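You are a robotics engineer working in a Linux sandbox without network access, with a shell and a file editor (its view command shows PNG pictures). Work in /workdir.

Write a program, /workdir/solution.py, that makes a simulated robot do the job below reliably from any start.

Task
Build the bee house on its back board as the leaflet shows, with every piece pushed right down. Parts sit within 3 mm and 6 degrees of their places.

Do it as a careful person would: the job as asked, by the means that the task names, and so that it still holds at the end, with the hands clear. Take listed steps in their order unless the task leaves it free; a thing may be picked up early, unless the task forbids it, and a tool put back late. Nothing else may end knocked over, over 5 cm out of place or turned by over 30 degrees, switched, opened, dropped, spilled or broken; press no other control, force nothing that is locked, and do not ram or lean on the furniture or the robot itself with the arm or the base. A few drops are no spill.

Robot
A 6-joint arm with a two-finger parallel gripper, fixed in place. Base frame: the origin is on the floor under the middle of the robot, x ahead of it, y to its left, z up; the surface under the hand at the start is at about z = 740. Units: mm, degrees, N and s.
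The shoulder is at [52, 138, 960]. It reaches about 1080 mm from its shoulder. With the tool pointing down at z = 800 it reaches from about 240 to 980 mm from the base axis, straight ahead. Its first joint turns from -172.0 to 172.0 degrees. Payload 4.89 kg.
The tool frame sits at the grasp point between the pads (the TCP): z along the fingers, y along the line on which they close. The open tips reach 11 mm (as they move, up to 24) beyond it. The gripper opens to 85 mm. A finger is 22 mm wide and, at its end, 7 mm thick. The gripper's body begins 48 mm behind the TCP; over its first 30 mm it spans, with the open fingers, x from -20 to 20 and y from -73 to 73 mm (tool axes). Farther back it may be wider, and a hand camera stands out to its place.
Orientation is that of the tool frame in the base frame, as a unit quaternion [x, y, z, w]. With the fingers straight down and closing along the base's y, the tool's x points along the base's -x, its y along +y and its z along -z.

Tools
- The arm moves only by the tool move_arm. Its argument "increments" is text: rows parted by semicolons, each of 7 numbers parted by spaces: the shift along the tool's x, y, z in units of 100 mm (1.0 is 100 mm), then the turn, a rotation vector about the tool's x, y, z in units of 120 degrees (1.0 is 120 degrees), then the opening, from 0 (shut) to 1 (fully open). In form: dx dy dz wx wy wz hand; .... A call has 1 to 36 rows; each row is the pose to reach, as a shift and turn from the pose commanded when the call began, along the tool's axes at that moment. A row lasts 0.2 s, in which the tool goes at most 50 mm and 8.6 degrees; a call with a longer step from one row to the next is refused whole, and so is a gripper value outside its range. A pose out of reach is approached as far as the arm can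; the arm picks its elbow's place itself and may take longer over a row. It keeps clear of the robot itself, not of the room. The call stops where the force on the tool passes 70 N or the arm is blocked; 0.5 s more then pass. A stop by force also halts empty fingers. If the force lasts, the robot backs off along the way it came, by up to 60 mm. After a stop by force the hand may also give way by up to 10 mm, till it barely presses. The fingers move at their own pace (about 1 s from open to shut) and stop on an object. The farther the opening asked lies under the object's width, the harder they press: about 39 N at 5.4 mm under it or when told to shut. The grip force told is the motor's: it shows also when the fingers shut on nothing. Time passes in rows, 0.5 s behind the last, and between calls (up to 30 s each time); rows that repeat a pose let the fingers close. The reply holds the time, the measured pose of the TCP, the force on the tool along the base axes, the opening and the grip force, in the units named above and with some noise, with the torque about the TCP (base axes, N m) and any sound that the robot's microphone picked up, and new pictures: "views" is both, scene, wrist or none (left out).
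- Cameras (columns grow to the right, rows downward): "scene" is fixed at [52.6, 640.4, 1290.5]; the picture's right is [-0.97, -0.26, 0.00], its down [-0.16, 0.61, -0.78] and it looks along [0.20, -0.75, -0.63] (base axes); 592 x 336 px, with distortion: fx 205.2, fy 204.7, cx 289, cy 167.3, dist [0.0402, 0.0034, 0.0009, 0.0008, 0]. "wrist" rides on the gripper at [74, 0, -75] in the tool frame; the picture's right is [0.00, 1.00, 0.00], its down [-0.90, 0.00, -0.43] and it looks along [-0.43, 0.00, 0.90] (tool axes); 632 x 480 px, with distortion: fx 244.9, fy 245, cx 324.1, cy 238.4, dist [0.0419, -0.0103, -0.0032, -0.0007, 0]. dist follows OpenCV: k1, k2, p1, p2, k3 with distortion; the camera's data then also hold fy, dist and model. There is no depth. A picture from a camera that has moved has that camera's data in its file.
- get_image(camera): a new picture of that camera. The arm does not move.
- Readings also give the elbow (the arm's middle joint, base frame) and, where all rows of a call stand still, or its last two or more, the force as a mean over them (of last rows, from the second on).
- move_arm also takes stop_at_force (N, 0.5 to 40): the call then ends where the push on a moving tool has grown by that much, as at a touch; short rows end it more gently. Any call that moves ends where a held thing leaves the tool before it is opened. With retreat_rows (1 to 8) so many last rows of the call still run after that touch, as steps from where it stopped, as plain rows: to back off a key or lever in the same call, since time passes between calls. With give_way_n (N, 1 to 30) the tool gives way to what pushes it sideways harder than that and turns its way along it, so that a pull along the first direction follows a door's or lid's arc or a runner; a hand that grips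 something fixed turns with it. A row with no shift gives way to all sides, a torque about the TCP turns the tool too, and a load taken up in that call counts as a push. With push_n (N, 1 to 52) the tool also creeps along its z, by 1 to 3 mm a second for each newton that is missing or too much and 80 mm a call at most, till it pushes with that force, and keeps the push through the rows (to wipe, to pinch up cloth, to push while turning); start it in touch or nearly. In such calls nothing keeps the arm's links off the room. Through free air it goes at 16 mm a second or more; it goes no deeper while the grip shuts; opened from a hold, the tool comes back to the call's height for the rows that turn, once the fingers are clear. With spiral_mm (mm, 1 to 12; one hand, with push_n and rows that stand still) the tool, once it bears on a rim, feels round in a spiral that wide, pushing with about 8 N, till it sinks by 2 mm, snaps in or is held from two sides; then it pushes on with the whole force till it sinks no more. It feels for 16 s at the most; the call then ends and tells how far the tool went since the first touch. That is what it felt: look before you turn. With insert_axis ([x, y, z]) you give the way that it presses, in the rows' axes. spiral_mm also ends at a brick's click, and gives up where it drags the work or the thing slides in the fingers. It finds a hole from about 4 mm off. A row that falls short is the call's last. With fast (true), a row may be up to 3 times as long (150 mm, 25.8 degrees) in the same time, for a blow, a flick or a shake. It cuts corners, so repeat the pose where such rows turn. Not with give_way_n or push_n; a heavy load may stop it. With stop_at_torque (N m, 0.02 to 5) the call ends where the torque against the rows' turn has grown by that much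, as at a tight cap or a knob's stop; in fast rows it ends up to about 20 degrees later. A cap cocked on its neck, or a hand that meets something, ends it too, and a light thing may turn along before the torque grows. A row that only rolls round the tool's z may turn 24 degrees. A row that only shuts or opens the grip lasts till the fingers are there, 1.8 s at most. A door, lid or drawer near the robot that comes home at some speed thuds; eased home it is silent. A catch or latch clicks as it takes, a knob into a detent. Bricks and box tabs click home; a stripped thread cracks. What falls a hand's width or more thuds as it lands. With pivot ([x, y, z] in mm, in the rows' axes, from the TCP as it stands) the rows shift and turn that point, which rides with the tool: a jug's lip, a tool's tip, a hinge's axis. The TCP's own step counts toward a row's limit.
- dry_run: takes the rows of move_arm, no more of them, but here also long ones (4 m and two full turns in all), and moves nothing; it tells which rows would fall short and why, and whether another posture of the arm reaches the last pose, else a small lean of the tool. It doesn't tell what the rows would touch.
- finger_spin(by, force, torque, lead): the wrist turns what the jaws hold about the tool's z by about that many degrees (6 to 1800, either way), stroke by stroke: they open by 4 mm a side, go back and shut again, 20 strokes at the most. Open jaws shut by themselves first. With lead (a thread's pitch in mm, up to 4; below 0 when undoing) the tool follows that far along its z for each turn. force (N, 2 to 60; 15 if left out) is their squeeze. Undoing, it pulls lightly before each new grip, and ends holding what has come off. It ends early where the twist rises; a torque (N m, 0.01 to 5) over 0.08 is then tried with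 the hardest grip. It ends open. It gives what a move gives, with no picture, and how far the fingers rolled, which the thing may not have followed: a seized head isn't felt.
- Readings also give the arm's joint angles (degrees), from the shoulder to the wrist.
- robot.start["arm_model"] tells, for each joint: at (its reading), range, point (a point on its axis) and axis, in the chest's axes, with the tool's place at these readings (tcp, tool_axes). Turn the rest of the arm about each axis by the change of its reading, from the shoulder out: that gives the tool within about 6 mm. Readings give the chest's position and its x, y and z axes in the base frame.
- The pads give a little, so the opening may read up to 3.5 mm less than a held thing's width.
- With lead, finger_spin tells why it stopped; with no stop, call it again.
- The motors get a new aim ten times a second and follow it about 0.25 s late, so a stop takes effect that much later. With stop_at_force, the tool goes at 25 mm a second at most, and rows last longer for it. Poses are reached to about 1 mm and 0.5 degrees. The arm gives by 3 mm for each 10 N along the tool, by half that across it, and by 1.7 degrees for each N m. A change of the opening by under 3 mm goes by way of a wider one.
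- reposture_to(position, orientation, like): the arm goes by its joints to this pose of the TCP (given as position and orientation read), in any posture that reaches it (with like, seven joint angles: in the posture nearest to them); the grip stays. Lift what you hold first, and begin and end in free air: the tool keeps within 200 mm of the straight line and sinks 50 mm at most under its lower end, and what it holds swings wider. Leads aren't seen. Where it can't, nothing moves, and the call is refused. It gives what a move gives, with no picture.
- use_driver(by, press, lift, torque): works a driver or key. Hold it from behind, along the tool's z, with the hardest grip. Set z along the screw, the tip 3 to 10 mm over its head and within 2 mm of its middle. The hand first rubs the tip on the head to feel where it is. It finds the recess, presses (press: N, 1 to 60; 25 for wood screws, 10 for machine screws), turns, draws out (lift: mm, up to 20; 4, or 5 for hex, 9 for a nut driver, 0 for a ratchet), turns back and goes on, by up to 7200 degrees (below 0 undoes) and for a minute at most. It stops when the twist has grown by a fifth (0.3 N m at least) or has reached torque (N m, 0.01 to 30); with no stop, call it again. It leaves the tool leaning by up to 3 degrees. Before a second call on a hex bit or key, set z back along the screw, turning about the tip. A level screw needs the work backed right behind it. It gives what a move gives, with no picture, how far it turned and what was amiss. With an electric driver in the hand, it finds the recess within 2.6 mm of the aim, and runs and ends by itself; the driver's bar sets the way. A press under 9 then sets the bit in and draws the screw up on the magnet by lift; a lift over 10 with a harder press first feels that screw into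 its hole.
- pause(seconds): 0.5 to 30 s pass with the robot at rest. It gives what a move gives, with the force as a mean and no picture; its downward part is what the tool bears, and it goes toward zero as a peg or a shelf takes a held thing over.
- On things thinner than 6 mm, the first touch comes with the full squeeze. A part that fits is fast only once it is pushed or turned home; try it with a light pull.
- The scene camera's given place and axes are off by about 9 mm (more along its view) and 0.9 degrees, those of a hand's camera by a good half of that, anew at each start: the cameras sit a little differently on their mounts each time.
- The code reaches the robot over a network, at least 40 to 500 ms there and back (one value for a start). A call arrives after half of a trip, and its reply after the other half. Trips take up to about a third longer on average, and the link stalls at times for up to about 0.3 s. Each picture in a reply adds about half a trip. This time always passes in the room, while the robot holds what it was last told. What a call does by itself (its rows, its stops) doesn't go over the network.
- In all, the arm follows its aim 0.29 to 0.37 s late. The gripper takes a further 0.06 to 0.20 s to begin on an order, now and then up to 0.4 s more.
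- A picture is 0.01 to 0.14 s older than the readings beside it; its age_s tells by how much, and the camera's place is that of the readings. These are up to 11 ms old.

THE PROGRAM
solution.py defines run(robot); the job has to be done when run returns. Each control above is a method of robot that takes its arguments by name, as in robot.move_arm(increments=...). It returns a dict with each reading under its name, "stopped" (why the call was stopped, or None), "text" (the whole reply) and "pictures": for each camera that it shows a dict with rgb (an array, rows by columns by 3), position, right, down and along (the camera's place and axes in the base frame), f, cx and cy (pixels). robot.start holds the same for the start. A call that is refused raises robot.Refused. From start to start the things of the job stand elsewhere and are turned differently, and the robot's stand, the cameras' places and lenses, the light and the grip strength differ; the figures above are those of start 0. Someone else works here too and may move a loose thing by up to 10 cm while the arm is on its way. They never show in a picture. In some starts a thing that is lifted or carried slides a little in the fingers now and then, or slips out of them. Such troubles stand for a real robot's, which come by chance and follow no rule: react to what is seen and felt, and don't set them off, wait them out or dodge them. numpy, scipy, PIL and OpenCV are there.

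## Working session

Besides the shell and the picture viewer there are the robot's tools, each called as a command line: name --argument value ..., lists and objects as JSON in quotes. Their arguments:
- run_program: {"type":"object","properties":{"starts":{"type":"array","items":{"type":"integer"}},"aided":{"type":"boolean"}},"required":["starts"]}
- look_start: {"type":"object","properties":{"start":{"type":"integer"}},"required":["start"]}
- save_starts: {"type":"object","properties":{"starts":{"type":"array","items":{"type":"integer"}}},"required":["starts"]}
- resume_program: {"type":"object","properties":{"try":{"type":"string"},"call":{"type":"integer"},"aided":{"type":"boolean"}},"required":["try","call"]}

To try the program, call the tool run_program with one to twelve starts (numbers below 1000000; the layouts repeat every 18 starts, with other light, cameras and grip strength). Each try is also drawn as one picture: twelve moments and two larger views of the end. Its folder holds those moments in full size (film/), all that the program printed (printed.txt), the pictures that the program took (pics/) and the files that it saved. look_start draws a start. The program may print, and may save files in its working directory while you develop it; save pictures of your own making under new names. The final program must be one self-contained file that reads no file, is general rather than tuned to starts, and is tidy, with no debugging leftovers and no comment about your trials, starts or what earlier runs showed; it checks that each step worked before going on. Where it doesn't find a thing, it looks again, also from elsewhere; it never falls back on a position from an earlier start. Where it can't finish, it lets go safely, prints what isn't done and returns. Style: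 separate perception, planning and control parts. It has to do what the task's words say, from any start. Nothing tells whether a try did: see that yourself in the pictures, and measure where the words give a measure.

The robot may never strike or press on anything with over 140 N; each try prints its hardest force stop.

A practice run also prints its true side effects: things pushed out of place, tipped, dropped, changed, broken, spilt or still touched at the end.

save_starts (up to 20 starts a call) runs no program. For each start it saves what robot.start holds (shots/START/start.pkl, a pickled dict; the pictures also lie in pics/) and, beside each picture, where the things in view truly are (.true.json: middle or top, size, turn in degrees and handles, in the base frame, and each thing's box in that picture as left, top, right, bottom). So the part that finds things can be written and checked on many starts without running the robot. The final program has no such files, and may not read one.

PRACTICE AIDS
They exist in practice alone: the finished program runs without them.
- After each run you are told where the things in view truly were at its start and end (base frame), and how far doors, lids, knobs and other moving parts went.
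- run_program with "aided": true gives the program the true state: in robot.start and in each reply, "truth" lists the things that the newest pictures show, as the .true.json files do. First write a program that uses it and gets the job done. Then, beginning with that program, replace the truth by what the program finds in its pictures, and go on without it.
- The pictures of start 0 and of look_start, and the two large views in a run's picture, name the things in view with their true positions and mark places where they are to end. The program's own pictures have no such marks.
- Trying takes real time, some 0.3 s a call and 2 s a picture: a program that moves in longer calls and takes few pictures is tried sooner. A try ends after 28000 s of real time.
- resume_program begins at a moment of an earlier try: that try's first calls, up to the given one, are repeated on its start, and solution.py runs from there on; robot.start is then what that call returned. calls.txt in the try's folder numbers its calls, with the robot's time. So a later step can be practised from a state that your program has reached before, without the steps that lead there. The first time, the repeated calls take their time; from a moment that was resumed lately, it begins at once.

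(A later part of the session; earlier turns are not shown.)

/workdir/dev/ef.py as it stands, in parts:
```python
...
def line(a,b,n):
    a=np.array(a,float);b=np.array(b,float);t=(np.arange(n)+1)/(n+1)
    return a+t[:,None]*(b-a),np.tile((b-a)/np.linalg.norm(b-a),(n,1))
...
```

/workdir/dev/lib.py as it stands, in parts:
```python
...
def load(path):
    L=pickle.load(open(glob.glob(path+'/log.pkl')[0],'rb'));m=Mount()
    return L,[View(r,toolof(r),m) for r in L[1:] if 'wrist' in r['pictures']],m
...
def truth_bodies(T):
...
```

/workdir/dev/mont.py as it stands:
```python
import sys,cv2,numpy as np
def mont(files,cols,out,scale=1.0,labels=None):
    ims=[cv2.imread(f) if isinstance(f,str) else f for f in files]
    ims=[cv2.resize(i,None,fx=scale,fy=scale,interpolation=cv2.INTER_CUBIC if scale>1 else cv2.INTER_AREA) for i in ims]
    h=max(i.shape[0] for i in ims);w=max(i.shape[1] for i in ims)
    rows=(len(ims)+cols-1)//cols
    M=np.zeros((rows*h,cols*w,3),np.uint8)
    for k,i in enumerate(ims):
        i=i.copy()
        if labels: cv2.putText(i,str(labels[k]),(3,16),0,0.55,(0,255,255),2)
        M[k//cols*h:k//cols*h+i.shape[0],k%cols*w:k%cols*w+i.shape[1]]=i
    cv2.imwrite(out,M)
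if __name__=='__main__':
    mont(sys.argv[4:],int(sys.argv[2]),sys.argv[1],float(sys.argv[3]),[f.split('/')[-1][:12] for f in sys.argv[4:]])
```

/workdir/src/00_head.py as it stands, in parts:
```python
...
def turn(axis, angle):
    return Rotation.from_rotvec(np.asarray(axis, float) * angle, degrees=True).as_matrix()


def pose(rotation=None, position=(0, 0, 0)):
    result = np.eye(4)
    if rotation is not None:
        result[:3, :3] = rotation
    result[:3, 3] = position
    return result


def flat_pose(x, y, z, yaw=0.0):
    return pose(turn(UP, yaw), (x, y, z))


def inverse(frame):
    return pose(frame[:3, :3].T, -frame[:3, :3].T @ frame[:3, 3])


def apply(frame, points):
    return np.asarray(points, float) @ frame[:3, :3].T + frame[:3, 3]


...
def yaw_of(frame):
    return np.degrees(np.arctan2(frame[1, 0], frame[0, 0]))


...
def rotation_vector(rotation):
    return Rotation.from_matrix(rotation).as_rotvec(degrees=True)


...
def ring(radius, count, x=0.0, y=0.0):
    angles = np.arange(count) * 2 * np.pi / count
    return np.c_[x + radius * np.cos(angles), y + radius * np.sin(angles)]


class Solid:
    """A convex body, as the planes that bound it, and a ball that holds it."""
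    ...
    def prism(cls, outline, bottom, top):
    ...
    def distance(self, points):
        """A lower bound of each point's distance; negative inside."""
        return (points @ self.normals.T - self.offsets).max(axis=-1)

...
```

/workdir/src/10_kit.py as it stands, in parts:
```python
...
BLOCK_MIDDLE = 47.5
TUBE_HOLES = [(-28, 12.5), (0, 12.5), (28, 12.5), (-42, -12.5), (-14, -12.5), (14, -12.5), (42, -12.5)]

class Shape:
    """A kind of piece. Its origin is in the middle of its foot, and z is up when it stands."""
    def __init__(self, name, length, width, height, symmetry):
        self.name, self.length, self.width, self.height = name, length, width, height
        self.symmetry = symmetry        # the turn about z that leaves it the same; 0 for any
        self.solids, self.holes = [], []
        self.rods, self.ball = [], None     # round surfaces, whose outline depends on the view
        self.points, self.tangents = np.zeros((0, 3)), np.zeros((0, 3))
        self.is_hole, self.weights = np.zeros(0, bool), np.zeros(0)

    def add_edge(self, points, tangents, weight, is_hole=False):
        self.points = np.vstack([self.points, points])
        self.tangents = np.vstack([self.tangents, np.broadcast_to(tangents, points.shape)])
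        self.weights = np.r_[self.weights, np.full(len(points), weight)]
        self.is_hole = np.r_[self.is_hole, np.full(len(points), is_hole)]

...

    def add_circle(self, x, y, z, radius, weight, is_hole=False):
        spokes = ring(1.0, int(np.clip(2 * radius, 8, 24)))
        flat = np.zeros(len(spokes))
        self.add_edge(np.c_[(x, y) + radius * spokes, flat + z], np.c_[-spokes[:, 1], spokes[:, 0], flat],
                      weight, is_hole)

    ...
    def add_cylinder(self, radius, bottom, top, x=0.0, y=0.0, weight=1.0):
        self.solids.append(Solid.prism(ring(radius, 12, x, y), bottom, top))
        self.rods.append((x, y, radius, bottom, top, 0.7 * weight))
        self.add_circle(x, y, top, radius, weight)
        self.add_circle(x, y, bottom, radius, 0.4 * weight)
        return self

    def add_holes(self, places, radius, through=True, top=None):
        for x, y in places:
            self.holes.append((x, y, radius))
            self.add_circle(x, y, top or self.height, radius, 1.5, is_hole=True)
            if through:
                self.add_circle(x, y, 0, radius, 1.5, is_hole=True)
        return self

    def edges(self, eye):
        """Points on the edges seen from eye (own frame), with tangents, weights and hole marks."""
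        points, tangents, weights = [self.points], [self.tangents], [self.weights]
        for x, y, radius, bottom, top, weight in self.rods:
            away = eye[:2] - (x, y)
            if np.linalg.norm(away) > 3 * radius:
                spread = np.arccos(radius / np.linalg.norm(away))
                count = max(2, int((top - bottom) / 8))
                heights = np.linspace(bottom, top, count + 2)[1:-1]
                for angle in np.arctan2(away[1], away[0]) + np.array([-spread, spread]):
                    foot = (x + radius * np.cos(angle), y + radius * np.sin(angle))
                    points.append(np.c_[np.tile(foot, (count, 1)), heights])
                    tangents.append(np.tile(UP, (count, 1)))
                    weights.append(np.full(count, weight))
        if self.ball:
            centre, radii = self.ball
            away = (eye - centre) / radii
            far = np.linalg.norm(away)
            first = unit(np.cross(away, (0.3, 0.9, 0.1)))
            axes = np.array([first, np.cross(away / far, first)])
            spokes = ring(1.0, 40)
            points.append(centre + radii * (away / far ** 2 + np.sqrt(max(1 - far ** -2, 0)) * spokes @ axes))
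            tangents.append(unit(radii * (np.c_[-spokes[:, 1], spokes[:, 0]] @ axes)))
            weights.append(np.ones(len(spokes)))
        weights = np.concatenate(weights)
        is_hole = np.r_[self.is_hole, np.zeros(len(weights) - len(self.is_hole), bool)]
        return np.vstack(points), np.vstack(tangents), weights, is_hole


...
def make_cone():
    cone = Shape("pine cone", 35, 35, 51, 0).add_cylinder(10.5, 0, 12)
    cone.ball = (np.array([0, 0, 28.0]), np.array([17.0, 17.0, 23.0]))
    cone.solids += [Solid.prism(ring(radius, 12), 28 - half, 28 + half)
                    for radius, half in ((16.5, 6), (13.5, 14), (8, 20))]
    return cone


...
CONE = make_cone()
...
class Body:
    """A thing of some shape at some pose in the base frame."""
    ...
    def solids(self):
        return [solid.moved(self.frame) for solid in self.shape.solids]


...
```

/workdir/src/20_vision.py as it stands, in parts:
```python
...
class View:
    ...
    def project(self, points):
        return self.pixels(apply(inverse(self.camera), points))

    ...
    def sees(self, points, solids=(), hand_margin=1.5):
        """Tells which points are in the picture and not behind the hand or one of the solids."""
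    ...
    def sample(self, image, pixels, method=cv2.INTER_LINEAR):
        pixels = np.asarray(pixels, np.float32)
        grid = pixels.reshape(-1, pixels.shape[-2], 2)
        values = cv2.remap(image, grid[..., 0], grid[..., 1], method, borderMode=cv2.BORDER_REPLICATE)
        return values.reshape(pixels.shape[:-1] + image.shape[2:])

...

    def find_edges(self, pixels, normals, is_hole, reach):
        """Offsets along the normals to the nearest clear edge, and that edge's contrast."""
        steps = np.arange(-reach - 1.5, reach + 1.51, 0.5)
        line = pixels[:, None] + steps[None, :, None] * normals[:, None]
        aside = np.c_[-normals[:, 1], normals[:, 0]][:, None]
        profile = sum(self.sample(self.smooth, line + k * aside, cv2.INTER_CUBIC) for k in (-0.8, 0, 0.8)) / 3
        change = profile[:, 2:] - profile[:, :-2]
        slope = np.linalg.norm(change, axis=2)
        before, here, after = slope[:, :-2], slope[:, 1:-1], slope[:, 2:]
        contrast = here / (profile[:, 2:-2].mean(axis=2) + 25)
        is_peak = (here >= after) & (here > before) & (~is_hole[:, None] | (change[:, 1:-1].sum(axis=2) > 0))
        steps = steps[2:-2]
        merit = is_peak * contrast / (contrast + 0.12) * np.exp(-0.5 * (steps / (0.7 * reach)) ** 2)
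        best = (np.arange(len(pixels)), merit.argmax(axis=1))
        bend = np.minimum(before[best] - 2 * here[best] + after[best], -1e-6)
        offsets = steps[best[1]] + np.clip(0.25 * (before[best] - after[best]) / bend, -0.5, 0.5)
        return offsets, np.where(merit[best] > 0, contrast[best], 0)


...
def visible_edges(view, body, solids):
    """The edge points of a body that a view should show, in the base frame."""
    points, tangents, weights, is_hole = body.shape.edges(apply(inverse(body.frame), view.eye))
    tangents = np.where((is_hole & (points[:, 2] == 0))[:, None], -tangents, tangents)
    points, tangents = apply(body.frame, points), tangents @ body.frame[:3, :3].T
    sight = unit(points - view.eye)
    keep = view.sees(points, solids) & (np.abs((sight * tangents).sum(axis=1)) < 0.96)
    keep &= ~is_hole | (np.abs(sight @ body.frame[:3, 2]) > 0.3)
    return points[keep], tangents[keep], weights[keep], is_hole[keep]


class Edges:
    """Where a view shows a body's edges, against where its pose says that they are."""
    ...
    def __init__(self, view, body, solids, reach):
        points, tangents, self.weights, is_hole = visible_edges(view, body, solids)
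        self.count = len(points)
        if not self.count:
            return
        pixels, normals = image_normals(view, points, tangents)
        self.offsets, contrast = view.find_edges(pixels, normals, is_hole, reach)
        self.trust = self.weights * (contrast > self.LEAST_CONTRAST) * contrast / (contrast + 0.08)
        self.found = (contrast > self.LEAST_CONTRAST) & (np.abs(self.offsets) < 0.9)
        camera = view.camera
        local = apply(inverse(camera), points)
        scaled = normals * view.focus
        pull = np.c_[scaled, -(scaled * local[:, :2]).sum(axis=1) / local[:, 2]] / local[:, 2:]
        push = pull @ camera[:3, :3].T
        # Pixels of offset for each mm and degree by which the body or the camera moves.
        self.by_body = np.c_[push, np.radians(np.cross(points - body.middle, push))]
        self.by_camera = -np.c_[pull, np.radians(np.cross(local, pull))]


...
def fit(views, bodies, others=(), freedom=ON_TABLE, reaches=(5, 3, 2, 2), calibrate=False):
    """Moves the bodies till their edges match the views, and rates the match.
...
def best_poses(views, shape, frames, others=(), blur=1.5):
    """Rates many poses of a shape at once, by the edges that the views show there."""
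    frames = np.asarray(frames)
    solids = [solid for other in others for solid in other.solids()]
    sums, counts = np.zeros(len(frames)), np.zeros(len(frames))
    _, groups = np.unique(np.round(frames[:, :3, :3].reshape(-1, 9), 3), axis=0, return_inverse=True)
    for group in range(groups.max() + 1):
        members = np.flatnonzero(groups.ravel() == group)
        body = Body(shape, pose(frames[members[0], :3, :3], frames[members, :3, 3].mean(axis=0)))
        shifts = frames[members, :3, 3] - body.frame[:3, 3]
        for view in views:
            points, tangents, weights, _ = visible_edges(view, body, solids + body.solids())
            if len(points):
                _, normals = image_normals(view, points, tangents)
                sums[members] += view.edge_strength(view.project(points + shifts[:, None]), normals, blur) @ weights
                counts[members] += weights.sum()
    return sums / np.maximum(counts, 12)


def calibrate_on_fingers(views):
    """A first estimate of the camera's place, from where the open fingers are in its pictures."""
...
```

```bash
cd /workdir; cat > src/30_find.py <<'E'

# ======================================================================================
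# Perception: finding things
# ======================================================================================

class Patch:
    """A part of the table as a grid, onto which views are mapped at a chosen height."""

    def __init__(self, low, high, step):
        self.low, self.step = np.array(low[:2], float), step
        self.grid = np.stack(np.meshgrid(np.arange(low[0], high[0], step), np.arange(low[1], high[1], step)), -1)

    @classmethod
    def around(cls, middle, span, step):
        return cls(middle[:2] - span, middle[:2] + span, step)

    def maps(self, views, height):
        """For each view: the window that it covers, its colours there, and how well it sees each cell."""
        coarse = 4
        for view in views:
            first = np.maximum((view.eye[:2] - 520 - self.low) / self.step, 0).astype(int)
            last = np.maximum((view.eye[:2] + 520 - self.low) / self.step, 0).astype(int)
            window = np.s_[first[1]:last[1], first[0]:last[0]]
            cells = self.grid[window]
            if min(cells.shape[:2]) < 4 * coarse:
                continue
            points = np.dstack([cells, np.full(cells.shape[:2], height)])
            few = points[::coarse, ::coarse]
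            away = np.linalg.norm(few - view.eye, axis=2)
            worth = view.sees(few.reshape(-1, 3), hand_margin=4).reshape(away.shape)
            worth = worth * ((view.eye[2] - height) / away) * (300 / away) ** 2
            if worth.any():
                worth = cv2.resize(worth.astype(np.float32), cells.shape[1::-1], interpolation=cv2.INTER_NEAREST)
                yield window, view.sample(view.smooth, view.project(points)), worth

    def blend(self, views, height, rate):
        """The mean over the views of what rate makes of their colours."""
        sums, weights = np.zeros(self.grid.shape[:2]), np.zeros(self.grid.shape[:2])
        for window, colours, worth in self.maps(views, height):
            sums[window] += worth * rate(colours)
            weights[window] += worth
        return sums / np.maximum(weights, 0.25)

    def peaks(self, image, least, apart):
        """Places of the image's peaks, the highest first."""
        is_peak = (image == ndimage.maximum_filter(image, int(apart / self.step) | 1)) & (image > least)
        return self.grid[is_peak][np.argsort(-image[is_peak])]

    def read(self, image, places):
        cells = (np.asarray(places)[..., :2] - self.low) / self.step
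        return ndimage.map_coordinates(image, [cells[..., 1], cells[..., 0]], order=1)


def hole_map(patch, views, height, radius, rim):
    """Rates each cell (0 to 1) as the middle of a dark hole with a lighter rim at this height."""
    def rate(colours):
        light = np.log(colours.max(axis=2) + 25)
        middle = cv2.GaussianBlur(light, (0, 0), 0.35 * radius / patch.step)
        around = np.min([np.roll(light, np.round(offset).astype(int), (0, 1))
                         for offset in ring(rim / patch.step, 12)], axis=0)
        depth = np.maximum(around - middle, 0)
        return depth / (depth + 0.2)
    return patch.blend(views, height, rate)

E
cat > dev/t2.py <<'E'
exec(open('dev/lib.py').read())
ims=[]
for s in (24,26):
    L,V,m=load(f'runs/005_start{s}');V=V[:14]
    calibrate_on_fingers(V)
    P=Patch((280,-700),(1080,850),1.25)
    t=time.time()
    a=hole_map(P,V,795,4.5,7);b=hole_map(P,V,789.5,5,7.2);c=hole_map(P,V,768,10,13);d=hole_map(P,V,758,13,17)
    print(time.time()-t)
    o=np.dstack([P.blend(V,790,lambda c:c[...,k]) for k in (2,1,0)]).astype('u1')
    h=(255*np.clip(np.dstack([a,b,np.maximum(c,d)])*1.4,0,1)).astype('u1')
    ims+=[o.transpose(1,0,2)[::-1,::-1],h.transpose(1,0,2)[::-1,::-1]]
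    for B in truth_bodies(L[0]['truth']):
        im={BACK:d,BLOCK:c,TUBE:b}.get(B.shape,a)
        print(B.shape.name[:5],np.array([P.read(ndimage.maximum_filter(im,5),apply(B.frame,[(*h[:2],0)]))[0] for h in B.shape.holes[:7]]),end=' ')
    print([len(P.peaks(i,0.2,9)) for i in (a,b,c,d)])
mont([ims[0],ims[2],ims[1],ims[3]],2,'dev/a.png',0.8)
E
python3 dev/t2.py
```

```text
15.315276145935059
back  [0.53] floor [0.62 0.56] side  [0.65 0.55] roof  [0.65 0.56] shelf [0.78 0.7 ] side  [0.61 0.55] roof  [0.7  0.63] ridge [0.41] nesti [0.58 0.56 0.63 0.54 0.55 0.55 0.63] bambo [0.6] bambo [0.66] bambo [0.61] bambo [0.39] bambo [0.35] bambo [0.44] bambo [0.35] [86, 75, 37, 44]
13.766860485076904
back  [0.76] floor [0.77 0.82] side  [0.84 0.82] roof  [0.8  0.85] shelf [0.81 0.83] side  [0.77 0.78] roof  [0.82 0.8 ] ridge [0.71] nesti [0.82 0.83 0.82 0.82 0.82 0.83 0.82] bambo [0.77] bambo [0.77] bambo [0.74] bambo [0.71] bambo [0.66] bambo [0.76] bambo [0.76] [67, 57, 50, 61]
```

View /workdir/dev/a.png

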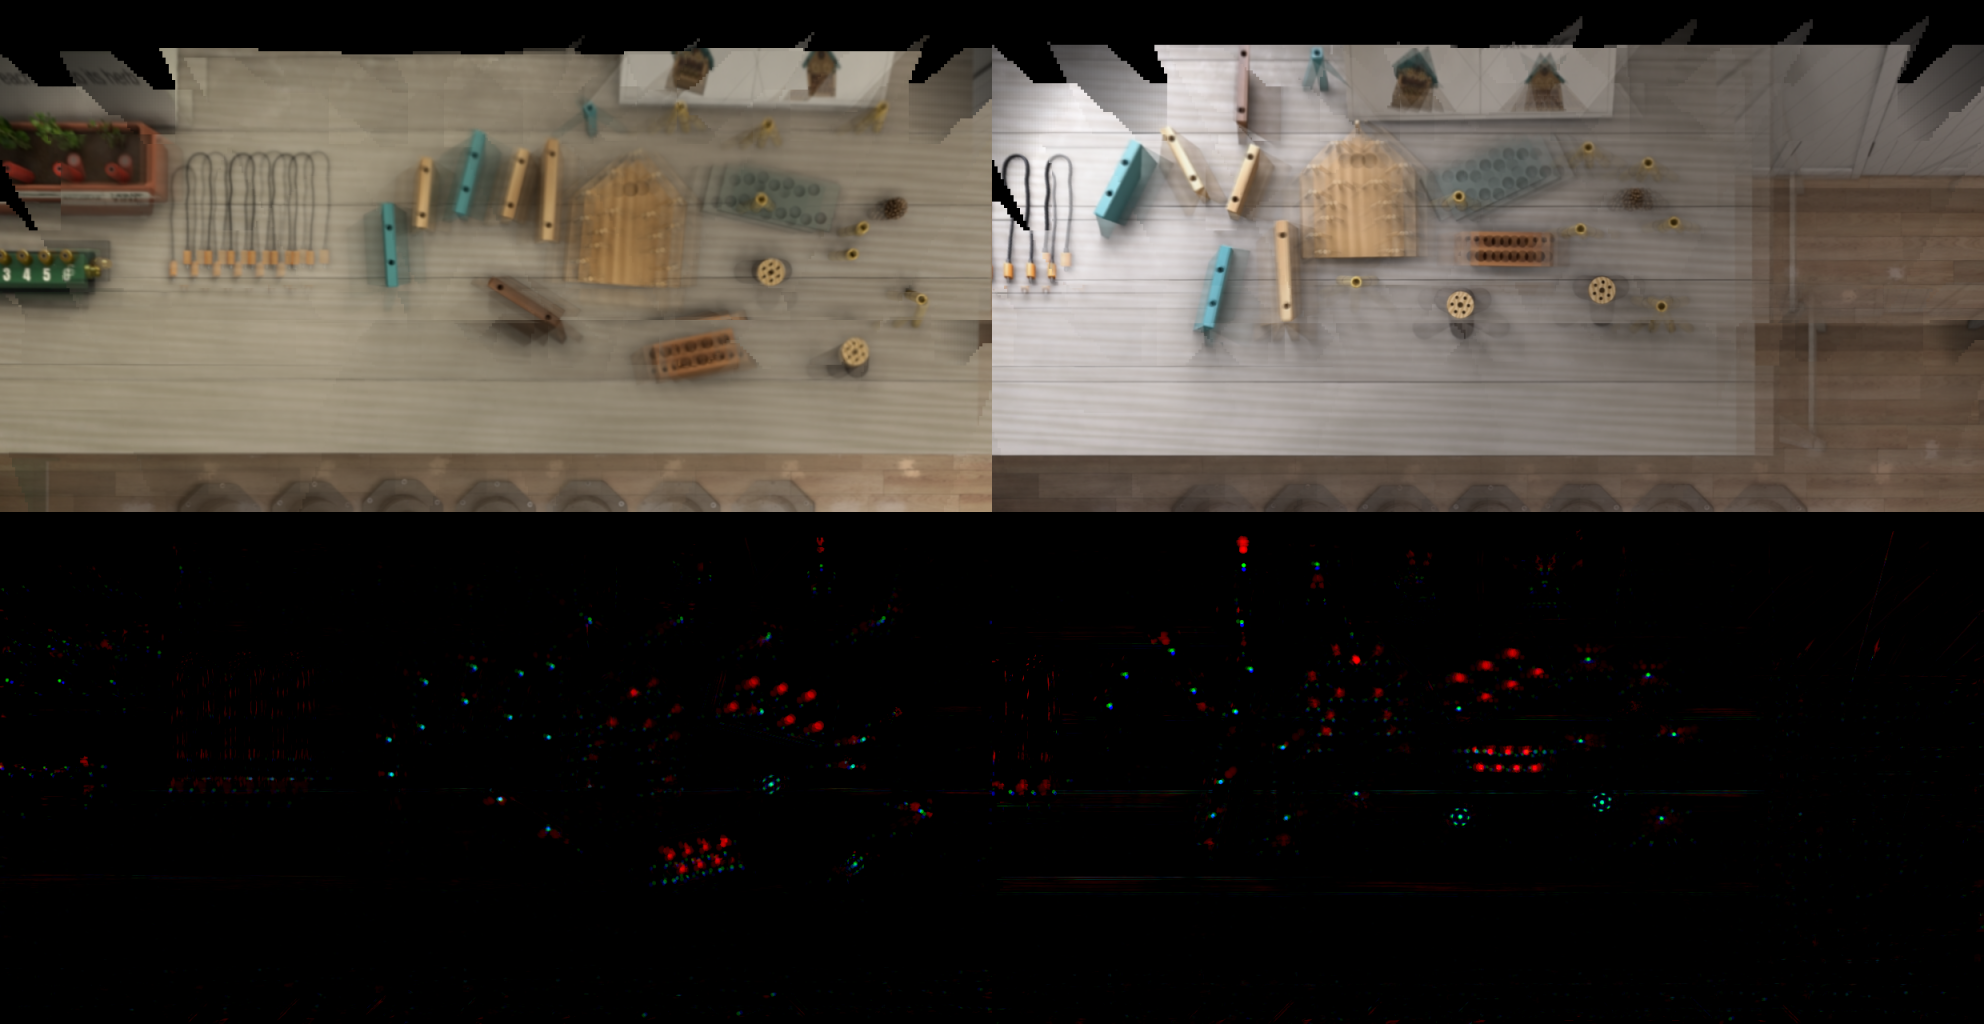

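```bash
cd /workdir; cat > src/30_find.py <<'E'

# ======================================================================================
# Perception: finding things
# ======================================================================================

GOOD_MATCH = 0.62


class Patch:
    """A part of the table as a grid, onto which views are mapped at a chosen height."""

    TILE = 6

    def __init__(self, low, high, step=1.25):
        self.low, self.step = np.array(low[:2], float), step
        self.tiles = self.cells(np.ceil((np.array(high[:2]) - self.low) / (step * self.TILE)), self.TILE)
        self.grid = self.cells(np.array(self.tiles.shape[1::-1]) * self.TILE, 1)

    @classmethod
    def around(cls, middle, span, step=1.25):
        return cls(middle[:2] - span, middle[:2] + span, step)

    def cells(self, counts, size):
        axes = [low + self.step * (size * np.arange(count) + (size - 1) / 2) for low, count in zip(self.low, counts)]
        return np.stack(np.meshgrid(*axes), axis=-1)

    def maps(self, views, height):
        """For each view: the window that it covers, its colours there, and how well it sees each cell."""
        points = np.dstack([self.tiles, np.full(self.tiles.shape[:2], height)])
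        for view in views:
            away = np.linalg.norm(points - view.eye, axis=2)
            steep = (view.eye[2] - height) / away
            seen = steep > 0.45
            if seen.any():
                seen[seen] = view.sees(points[seen], hand_margin=4)
            seen = ndimage.binary_erosion(seen, border_value=1)
            if seen.any():
                tiles = ndimage.find_objects(seen.astype(int))[0]
                window = tuple(slice(s.start * self.TILE, s.stop * self.TILE) for s in tiles)
                worth, pixels = (cv2.resize(values.astype(np.float32), None, fx=self.TILE, fy=self.TILE)
                                 for values in ((seen * steep * (300 / away) ** 2)[tiles], view.project(points[tiles])))
                yield window, view.sample(view.smooth, pixels), worth

    def blend(self, views, height, rate):
        """The mean over the views of what rate makes of their colours."""
        sums, weights = np.zeros((2,) + self.grid.shape[:2], np.float32)
        for window, colours, worth in self.maps(views, height):
            sums[window] += worth * rate(colours)
            weights[window] += worth
        return sums / np.maximum(weights, 0.25)

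    def peaks(self, image, least, apart):
        """Places of the image's peaks, the highest first."""
        is_peak = (image == ndimage.maximum_filter(image, int(apart / self.step) | 1)) & (image > least)
        return self.grid[is_peak][np.argsort(-image[is_peak])]

    def read(self, image, places):
        cells = (np.asarray(places)[..., :2] - self.low) / self.step
        return ndimage.map_coordinates(image, [cells[..., 1], cells[..., 0]], order=1)


def spot_map(patch, views, height, radius, rim):
    """Rates each cell (0 to 1) as the middle of a dark spot with a lighter rim at this height."""
    def rate(colours):
        light = np.log(np.maximum(np.maximum(colours[..., 0], colours[..., 1]), colours[..., 2]) + 25)
        middle = cv2.GaussianBlur(light, (0, 0), 0.35 * radius / patch.step)
        around = np.min([np.roll(light, np.round(offset).astype(int), (0, 1))
                         for offset in ring(rim / patch.step, 12)], axis=0)
        depth = np.maximum(around - middle, 0)
        return depth / (depth + 0.2)
    return patch.blend(views, height, rate)


def views_of(views, body, count=5):
    """The views that show most of a body, from nearest."""
    points = apply(body.frame, body.shape.points[::3])
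    worth = np.array([view.sees(points).mean() / np.sum((view.eye - body.middle) ** 2) for view in views])
    return [views[index] for index in np.argsort(-worth)[:count] if worth[index] > 0]


def overlap(body, others):
    """Tells whether a body cuts into one of the others."""
    def reaches_into(first, second):
        points = first.middle + 0.8 * (apply(first.frame, first.shape.points) - first.middle)
        points = np.vstack([points, (points + first.middle) / 2])
        return any((solid.distance(points) < -1).any() for solid in second.solids())
    near = [other for other in others if other is not body and np.linalg.norm(other.middle - body.middle) < 220]
    return any(reaches_into(body, other) or reaches_into(other, body) for other in near)


def dark_spots(shape):
    """The marks by which a standing piece is found: their places, height, radius and rim."""
    if shape is CONE:
        return np.zeros((1, 2)), (28, 15, 24)
    holes = np.array(shape.holes)[:7]
    if shape in (BACK, BLOCK):
        return holes[:, :2], (shape.height, holes[0, 2], holes[0, 2] + 3.3)
    return holes[:, :2], (49.5 if shape in (TUBE, LOG) else 55, 4.5, 7)


def standing_guesses(patch, spots, shape, views, table):
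    """Poses at which a piece might stand, the likeliest first."""
    marks, _ = dark_spots(shape)
    lifts = (0, 4) if shape is TUBE else (0,)       # a tube may stand in its rack
    yaws = np.arange(0, shape.symmetry or 1, 3.0 if shape in (BACK, RIDGE, LOG) else 1.0)
    turns = np.array([turn(UP, yaw) for yaw in yaws])
    offsets = np.einsum("nij,kj->nki", turns[:, :2, :2], marks)
    guesses = []
    for peak in patch.peaks(spots, 0.12, 9)[:120]:
        origins = peak - offsets[:, 0]
        depths = patch.read(spots, origins[:, None] + offsets)
        merit = np.sort(depths, axis=1)[:, :max(1, len(marks) // 2)].mean(axis=1)
        if len(marks) == 1:
            chosen = range(len(yaws))
        else:
            chosen = np.flatnonzero((merit == ndimage.maximum_filter1d(merit, 9)) & (merit > 0.08))
        frames = [pose(turns[k], (*origins[k], table + lift)) for k in chosen for lift in lifts]
        if frames:
            guesses.append((merit.max(), frames))
    guesses.sort(key=lambda guess: -guess[0])
    return [frames for _, frames in guesses]


def find_standing(views, patch, table, wanted, known=()):
    """Finds up to wanted[shape] standing pieces of each shape that are not among the known."""
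    found, maps = [], {}
    for shape in sorted(wanted, key=lambda shape: -shape.length):
        key = dark_spots(shape)[1]
        if key not in maps:
            maps[key] = spot_map(patch, views, table + key[0], *key[1:])
        others = list(known) + found
        matches, misses = [], 0
        for frames in standing_guesses(patch, maps[key], shape, views, table):
            if misses >= (4 if len(matches) >= wanted[shape] else 16):
                break
            if shape is not BACK:
                frames = [frame for frame in frames if not overlap(Body(shape, frame), others + matches)]
            near = views_of(views, Body(shape, frames[0])) if frames else []
            if len(near) < 2:
                continue
            body = Body(shape, frames[best_poses(near[:3], shape, frames, others, blur=2.0).argmax()])
            near = views_of(views, body)
            fit(near, [body], others + matches, reaches=(4, 3, 2))
            if body.quality > GOOD_MATCH and not overlap(body, others + matches):
                matches.append(body)
            else:
                misses += 1
            if DEBUG: print('   ', shape.name, body.frame[:3, 3], round(yaw_of(body.frame)), round(body.quality, 2))
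        found += sorted(matches, key=lambda body: -body.quality)[:wanted[shape]]
    return found

DEBUG = False
E
cat > dev/t2.py <<'E'
exec(open('dev/lib.py').read())
for s in map(int,sys.argv[1:]):
    L,V,m=load(f'runs/005_start{s}')
    calibrate_on_fingers(V[:14])
    P=Patch((280,-700),(1080,850))
    t=time.time();DEBUG=False
    B=find_standing(V[:14],P,740,{BACK:1,BLOCK:1});t1=time.time()
    print(s,[(b.shape.name,round(b.quality,2)) for b in B])
    fit(V,B,reaches=(6,4,3,2,2),calibrate=True);t2=time.time()
    table=B[0].frame[2,3];DEBUG=len(sys.argv)==2
    B+=find_standing(V,P,table,{k:n for k,n in KIT.items() if k not in(BACK,BLOCK)},B);t3=time.time()
    print('  ',m.correction[:3,3],rotation_vector(m.correction[:3,:3]),table,len(B),'t',round(t1-t),round(t2-t1),round(t3-t2))
    print('  ',[(b.shape.name[:5],float(round(b.quality,2))) for b in B])
    for T in truth_bodies(L[0]['truth']):
        d=min([np.linalg.norm(b.middle-T.middle) for b in B if b.shape is T.shape]+[99])
        if d>1.5: print('   MISS',T.shape.name,T.middle,d)
E
python3 dev/t2.py 24
```

```text
24 []Traceback (most recent call last):
  File "/workdir/dev/t2.py", line 10, in <module>
    table=B[0].frame[2,3];DEBUG=len(sys.argv)==2
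          ~^^^
IndexError: list index out of range
```

```bash
cd /workdir; cat > dev/t3.py <<'E'
exec(open('dev/lib.py').read())
L,V,m=load(f'runs/005_start24')
calibrate_on_fingers(V[:14])
P=Patch((280,-700),(1080,850));DEBUG=True
B=find_standing(V[:14],P,740,{BACK:1,BLOCK:1})
print([b.frame[:3,3] for b in truth_bodies(L[0]['truth']) if b.shape in (BACK,BLOCK)])
E
python3 dev/t3.py | grep -v ' 0\.[0-3]' 
```

```text
    back board [ 630.15 -126.29  740.  ] -95 0.56
    nesting block [ 541.36 -241.09  740.  ] 103 0.52
    nesting block [ 537.98 -227.38  740.  ] -77 0.42
[array([ 629.44, -128.98,  740.  ]), array([ 539., -243.,  740.])]
```

```bash
cd /workdir; python3 - <<'E'
s=open('src/30_find.py').read()
a=s.index('def find_standing')
s=s[:a]+'''def find_standing(views, patch, table, wanted, known=(), least=GOOD_MATCH):
    """Finds up to wanted[shape] standing pieces of each shape that are not among the known."""
    found, maps = [], {}
    for shape in sorted(wanted, key=lambda shape: -shape.length):
        key = dark_spots(shape)[1]
        if key not in maps:
            maps[key] = spot_map(patch, views, table + key[0], *key[1:])
        others = list(known) + found
        matches, misses = [], 0
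        for frames in standing_guesses(patch, maps[key], shape, table):
            sure = [body for body in matches if body.quality > SURE_MATCH]
            if misses >= (2 if len(sure) >= wanted[shape] else 14):
                break
            frames = [frame for frame in frames if shape is BACK or not overlap(Body(shape, frame), others + sure)]
            near = views_of(views, Body(shape, frames[0]), 3) if frames else []
            if len(near) < 2:
                continue
            body = Body(shape, frames[best_poses(near, shape, frames, others, blur=2.0).argmax()])
            fit(views_of(views, body), [body], others, reaches=(4, 3, 2))
            misses += body.quality < SURE_MATCH
            if body.quality > least:
                matches.append(body)
            if DEBUG: print('   ', shape.name, body.frame[:3, 3], round(yaw_of(body.frame)), round(body.quality, 2))
        found += best_apart(matches, others, wanted[shape])
    return found


def best_apart(bodies, others, count):
    """The best matches that cut neither into each other nor into the others."""
    chosen = []
    for body in sorted(bodies, key=lambda body: -body.quality):
        if len(chosen) < count and not overlap(body, list(others) + chosen):
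            chosen.append(body)
    return chosen

DEBUG = False
'''
s=s.replace("GOOD_MATCH = 0.62","GOOD_MATCH = 0.62\nSURE_MATCH = 0.75").replace("def standing_guesses(patch, spots, shape, views, table)","def standing_guesses(patch, spots, shape, table)")
open('src/30_find.py','w').write(s)
E
sed -i 's/{BACK:1,BLOCK:1})/{BACK:1,BLOCK:1},least=0.3)/' dev/t2.py; python3 dev/t2.py 24
```

```text
24 [('back board', np.float64(0.56)), ('nesting block', np.float64(0.52))]
    floor board [780.74 -13.53 740.15] 177 0.96
    floor board [ 710.3  -350.62  740.15] 8 0.27
    floor board [ 711.87 -355.87  740.15] 14 0.26
    roof board [694.69 235.9  740.15] 4 0.92
    roof board [807.02 111.59 740.15] 166 0.95
    roof board [836.2  752.12 740.15] 17 0.38
    roof board [671.78 767.57 740.15] 100 0.39
    shelf board [605.8   26.66 740.15] 58 0.87
    shelf board [855.94 692.85 740.15] 76 0.36
    shelf board [ 691.49 -373.43  740.15] 157 0.19
    side board [776.   183.32 740.15] 176 0.96
    side board [790.31  40.29 740.15] 166 0.97
    side board [671.47 738.11 740.15] 83 0.3
    side board [ 938.04 -230.53  740.15] 149 0.35
    drilled log [ 652.29 -359.97  740.15] 2 0.9
    drilled log [ 529.33 -489.97  740.15] 12 0.97
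    pine cone [675.39 839.96 740.15] 0 0.43
    pine cone [ 760.09 -552.12  740.15] -5 0.4
    pine cone [ 970.86 -439.09  740.15] 2 0.44
    pine cone [677.45 851.   740.15] -3 0.29
    pine cone [ 763.18 -560.53  740.15] -2 0.31
    pine cone [ 785.69 -416.71  740.15] -2 0.07
    pine cone [ 798.66 -373.19  740.15] 2 0.14
    pine cone [ 738.99 -427.7   740.15] 5 0.2
    pine cone [690.91 710.35 740.15] 1 0.3
    pine cone [ 807.64 -330.38  740.15] -1 0.09
    pine cone [ 614.8  -581.01  740.15] 5 0.22
    pine cone [ 688.43 -475.12  740.15] 3 0.24
    pine cone [ 736.21 -420.18  740.15] 8 0.16
    pine cone [ 721.46 -487.62  740.15] -7 0.22
    bamboo tube [ 681.02 -487.8   740.15] -5 0.84
    bamboo tube [ 723.72 -504.11  740.15] 0 0.89
    bamboo tube [ 610.   -596.6   740.15] 4 0.74
    bamboo tube [ 912.41 -217.03  740.15] 2 0.81
    bamboo tube [ 885.87 -354.27  740.15] 0 0.79
    bamboo tube [ 913.22 -533.96  740.15] -1 0.74
    bamboo tube [811.65 753.19 740.15] 3 0.23
    bamboo tube [ 766.3  -343.98  744.15] 0 0.86
    bamboo tube [ 988.38 -437.71  744.15] 0 0.42
    bamboo tube [676.85 741.41 740.15] 2 0.41
    bamboo tube [675.3  843.96 740.15] 3 0.43
    bamboo tube [910.83 -71.92 740.15] -2 0.34
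    bamboo tube [865.   766.54 744.15] 0 0.36
    bamboo tube [677.84 776.49 740.15] -1 0.42
    bamboo tube [811.09 668.51 744.15] 0 0.22
    bamboo tube [666.36 765.86 744.15] 0 0.35
    bamboo tube [676.56 810.28 740.15] 1 0.48
    bamboo tube [ 978.5  -261.97  740.15] 2 0.3
    bamboo tube [871.58 742.36 744.15] -2 0.43
    ridge post [906.45 -74.45 740.15] 32 0.86
    ridge post [809.5  744.23 740.15] 19 0.26
    ridge post [ 986.19 -436.54  740.15] 45 0.38
   [-1.1  -1.22  3.13] [ 0.13 -0.41 -0.51] 740.1496493893711 18 t 50 1 8
   [('back ', 0.89), ('nesti', 0.97), ('floor', 0.96), ('roof ', 0.95), ('roof ', 0.92), ('shelf', 0.87), ('side ', 0.97), ('side ', 0.96), ('drill', 0.97), ('drill', 0.9), ('bambo', 0.89), ('bambo', 0.86), ('bambo', 0.84), ('bambo', 0.81), ('bambo', 0.79), ('bambo', 0.74), ('bambo', 0.74), ('ridge', 0.86)]
```

```bash
cd /workdir; python3 - <<'E'
import re
s=open('src/10_kit.py').read()
s=s.replace('''TUBE_HOLES =''','''PLAIN, HOLE, ROUGH = range(3)       # kinds of edges: any step, dark inside, dark and ragged inside
TUBE_HOLES =''')
s=s.replace("self.is_hole, self.weights = np.zeros(0, bool), np.zeros(0)","self.kinds, self.weights = np.zeros(0, int), np.zeros(0)")
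s=s.replace("def add_edge(self, points, tangents, weight, is_hole=False)","def add_edge(self, points, tangents, weight, kind=PLAIN)")
s=s.replace("self.is_hole = np.r_[self.is_hole, np.full(len(points), is_hole)]","self.kinds = np.r_[self.kinds, np.full(len(points), kind)]")
s=s.replace("radius, weight, is_hole=False)","radius, weight, kind=PLAIN)").replace("                      weight, is_hole)","                      weight, kind)").replace("is_hole=True","kind=HOLE")
s=s.replace("weights and hole marks","weights and kinds")
s=s.replace('''        if self.ball:
''','''        kinds = np.r_[self.kinds, np.full(sum(map(len, points[1:])), PLAIN)]
        if self.ball:
''')
s=s.replace('''            weights.append(np.ones(len(spokes)))
        weights = np.concatenate(weights)
        is_hole = np.r_[self.is_hole, np.zeros(len(weights) - len(self.is_hole), bool)]
        return np.vstack(points), np.vstack(tangents), weights, is_hole
''','''            weights.append(np.ones(len(spokes)))
            kinds = np.r_[kinds, np.full(len(spokes), ROUGH)]
        return np.vstack(points), np.vstack(tangents), np.concatenate(weights), kinds
''')
s=s.replace('''    cone = Shape("pine cone", 35, 35, 51, 0).add_cylinder(10.5, 0, 12)
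''','''    cone = Shape("pine cone", 35, 35, 51, 0)
    cone.solids.append(Solid.prism(ring(10.5, 12), 0, 12))
    cone.rods.append((0, 0, 10.5, 0, 9, 1.0))
    cone.add_circle(0, 0, 0, 10.5, 1.0)
''')
open('src/10_kit.py','w').write(s)
s=open('src/20_vision.py').read()
s=s.replace("def find_edges(self, pixels, normals, is_hole, reach)","def find_edges(self, pixels, normals, kinds, reach)")
s=s.replace('''        change = profile[:, 2:] - profile[:, :-2]
''','''        rough = kinds == ROUGH
        if rough.any():
            wide = sum(self.sample(self.smooth, line[rough] + k * aside[rough]) for k in range(-3, 4)) / 7
            blue = np.minimum.accumulate(wide[:, ::-1, 2:], axis=1)[:, ::-1]
            profile[rough] = np.maximum(blue, 0.45 * blue[:, -1:])
        change = profile[:, 2:] - profile[:, :-2]
''')
s=s.replace("(~is_hole[:, None] | (change","((kinds[:, None] == PLAIN) | (change")
s=s.replace('''    points, tangents, weights, is_hole = body.shape.edges(apply(inverse(body.frame), view.eye))
    tangents = np.where((is_hole & (points[:, 2] == 0))[:, None], -tangents, tangents)''','''    points, tangents, weights, kinds = body.shape.edges(apply(inverse(body.frame), view.eye))
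    tangents = np.where(((kinds == HOLE) & (points[:, 2] == 0))[:, None], -tangents, tangents)''')
s=s.replace("keep &= ~is_hole | (","keep &= (kinds != HOLE) | (").replace("weights[keep], is_hole[keep]","weights[keep], kinds[keep]")
s=s.replace("self.weights, is_hole = visible_edges","self.weights, kinds = visible_edges").replace("view.find_edges(pixels, normals, is_hole, reach)","view.find_edges(pixels, normals, kinds, reach)")
s=s.replace('''        self.found = (contrast > self.LEAST_CONTRAST) & (np.abs(self.offsets) < 0.9)
        camera = view.camera
        local = apply(inverse(camera), points)
''','''        camera = view.camera
        local = apply(inverse(camera), points)
        slack = 0.9 + (kinds == ROUGH) * 0.8 * view.focus[0] / local[:, 2]
        self.found = (contrast > self.LEAST_CONTRAST) & (np.abs(self.offsets) < slack)
''')
s=s.replace("solids + body.solids())\n            if len(points):","solids + body.solids()[:4])\n            if len(points):")
open('src/20_vision.py','w').write(s)
s=open('src/30_find.py').read()
s=s.replace("SURE_MATCH = 0.75\n","").replace("body.quality > SURE_MATCH","body.quality > least + 0.13").replace("body.quality < SURE_MATCH","body.quality < least + 0.13")
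s=s.replace("    points = apply(body.frame, body.shape.points[::3])\n","    points = apply(body.frame, body.shape.points[::3]) + UP\n")
s=s.replace("fit(views_of(views, body), [body], others, reaches=(4, 3, 2))","fit(views_of(views, body), [body], others, reaches=(8, 6, 4, 3) if shape is CONE else (4, 3, 2))")
open('src/30_find.py','w').write(s)
E
cat > dev/t3.py <<'E'
exec(open('dev/lib.py').read())
L,V,m=load('runs/004_start0');m.correction=pose(turn(np.array([-.16,-.5,.13]),1),(4.75,-2,-19.18))
import itertools
VV=[v for v in V if v.sees(np.array([[664,-288,768.]]))[0] and np.linalg.norm(v.eye-[664,-288,768])<330];print(len(VV))
for zc,r,h in [(28,17,23),(28,17.5,23),(29,17.5,23),(27,17.5,24),(28,17,24),(29,17,22),(28,16.5,23),(28,18,24)]:
    CONE.ball=(np.array([0,0,zc*1.]),np.array([r,r,h]));b=Body(CONE,flat_pose(661,-285,740));fit(VV,[b],reaches=(8,6,4,3))
    E=[Edges(v,b,b.solids(),3) for v in VV]
    print(zc,r,h,b.frame[:3,3],round(b.quality,2),np.array([np.median(e.offsets) for e in E]),np.mean([np.mean(np.abs(e.offsets)) for e in E]).round(2))
E
python3 dev/t3.py
```

```text
5
28 17 23 [ 664.21 -288.82  740.  ] 0.83 [1.05 0.11 0.22 0.43 0.14] 0.99
28 17.5 23 [ 664.19 -288.78  740.  ] 0.85 [ 0.37 -0.29 -0.16  0.23 -0.29] 0.81
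29 17.5 23 [ 664.16 -288.64  740.  ] 0.81 [ 0.25 -0.23 -0.48  0.29 -0.26] 0.9
27 17.5 24 [ 664.25 -288.85  740.  ] 0.83 [ 0.55 -0.01 -0.04  0.13 -0.22] 0.85
28 17 24 [ 664.06 -288.68  740.  ] 0.82 [ 1.   -0.17  0.03  0.48 -0.28] 1.0
29 17 22 [ 664.19 -288.8   740.  ] 0.86 [ 0.91  0.13 -0.08  0.62  0.57] 0.98
28 16.5 23 [ 664.2  -289.05  740.  ] 0.77 [1.67 0.27 0.32 0.89 0.68] 1.28
28 18 24 [ 664.16 -288.8   740.  ] 0.8 [-0.27 -0.62 -0.58 -0.15 -0.69] 0.97
```

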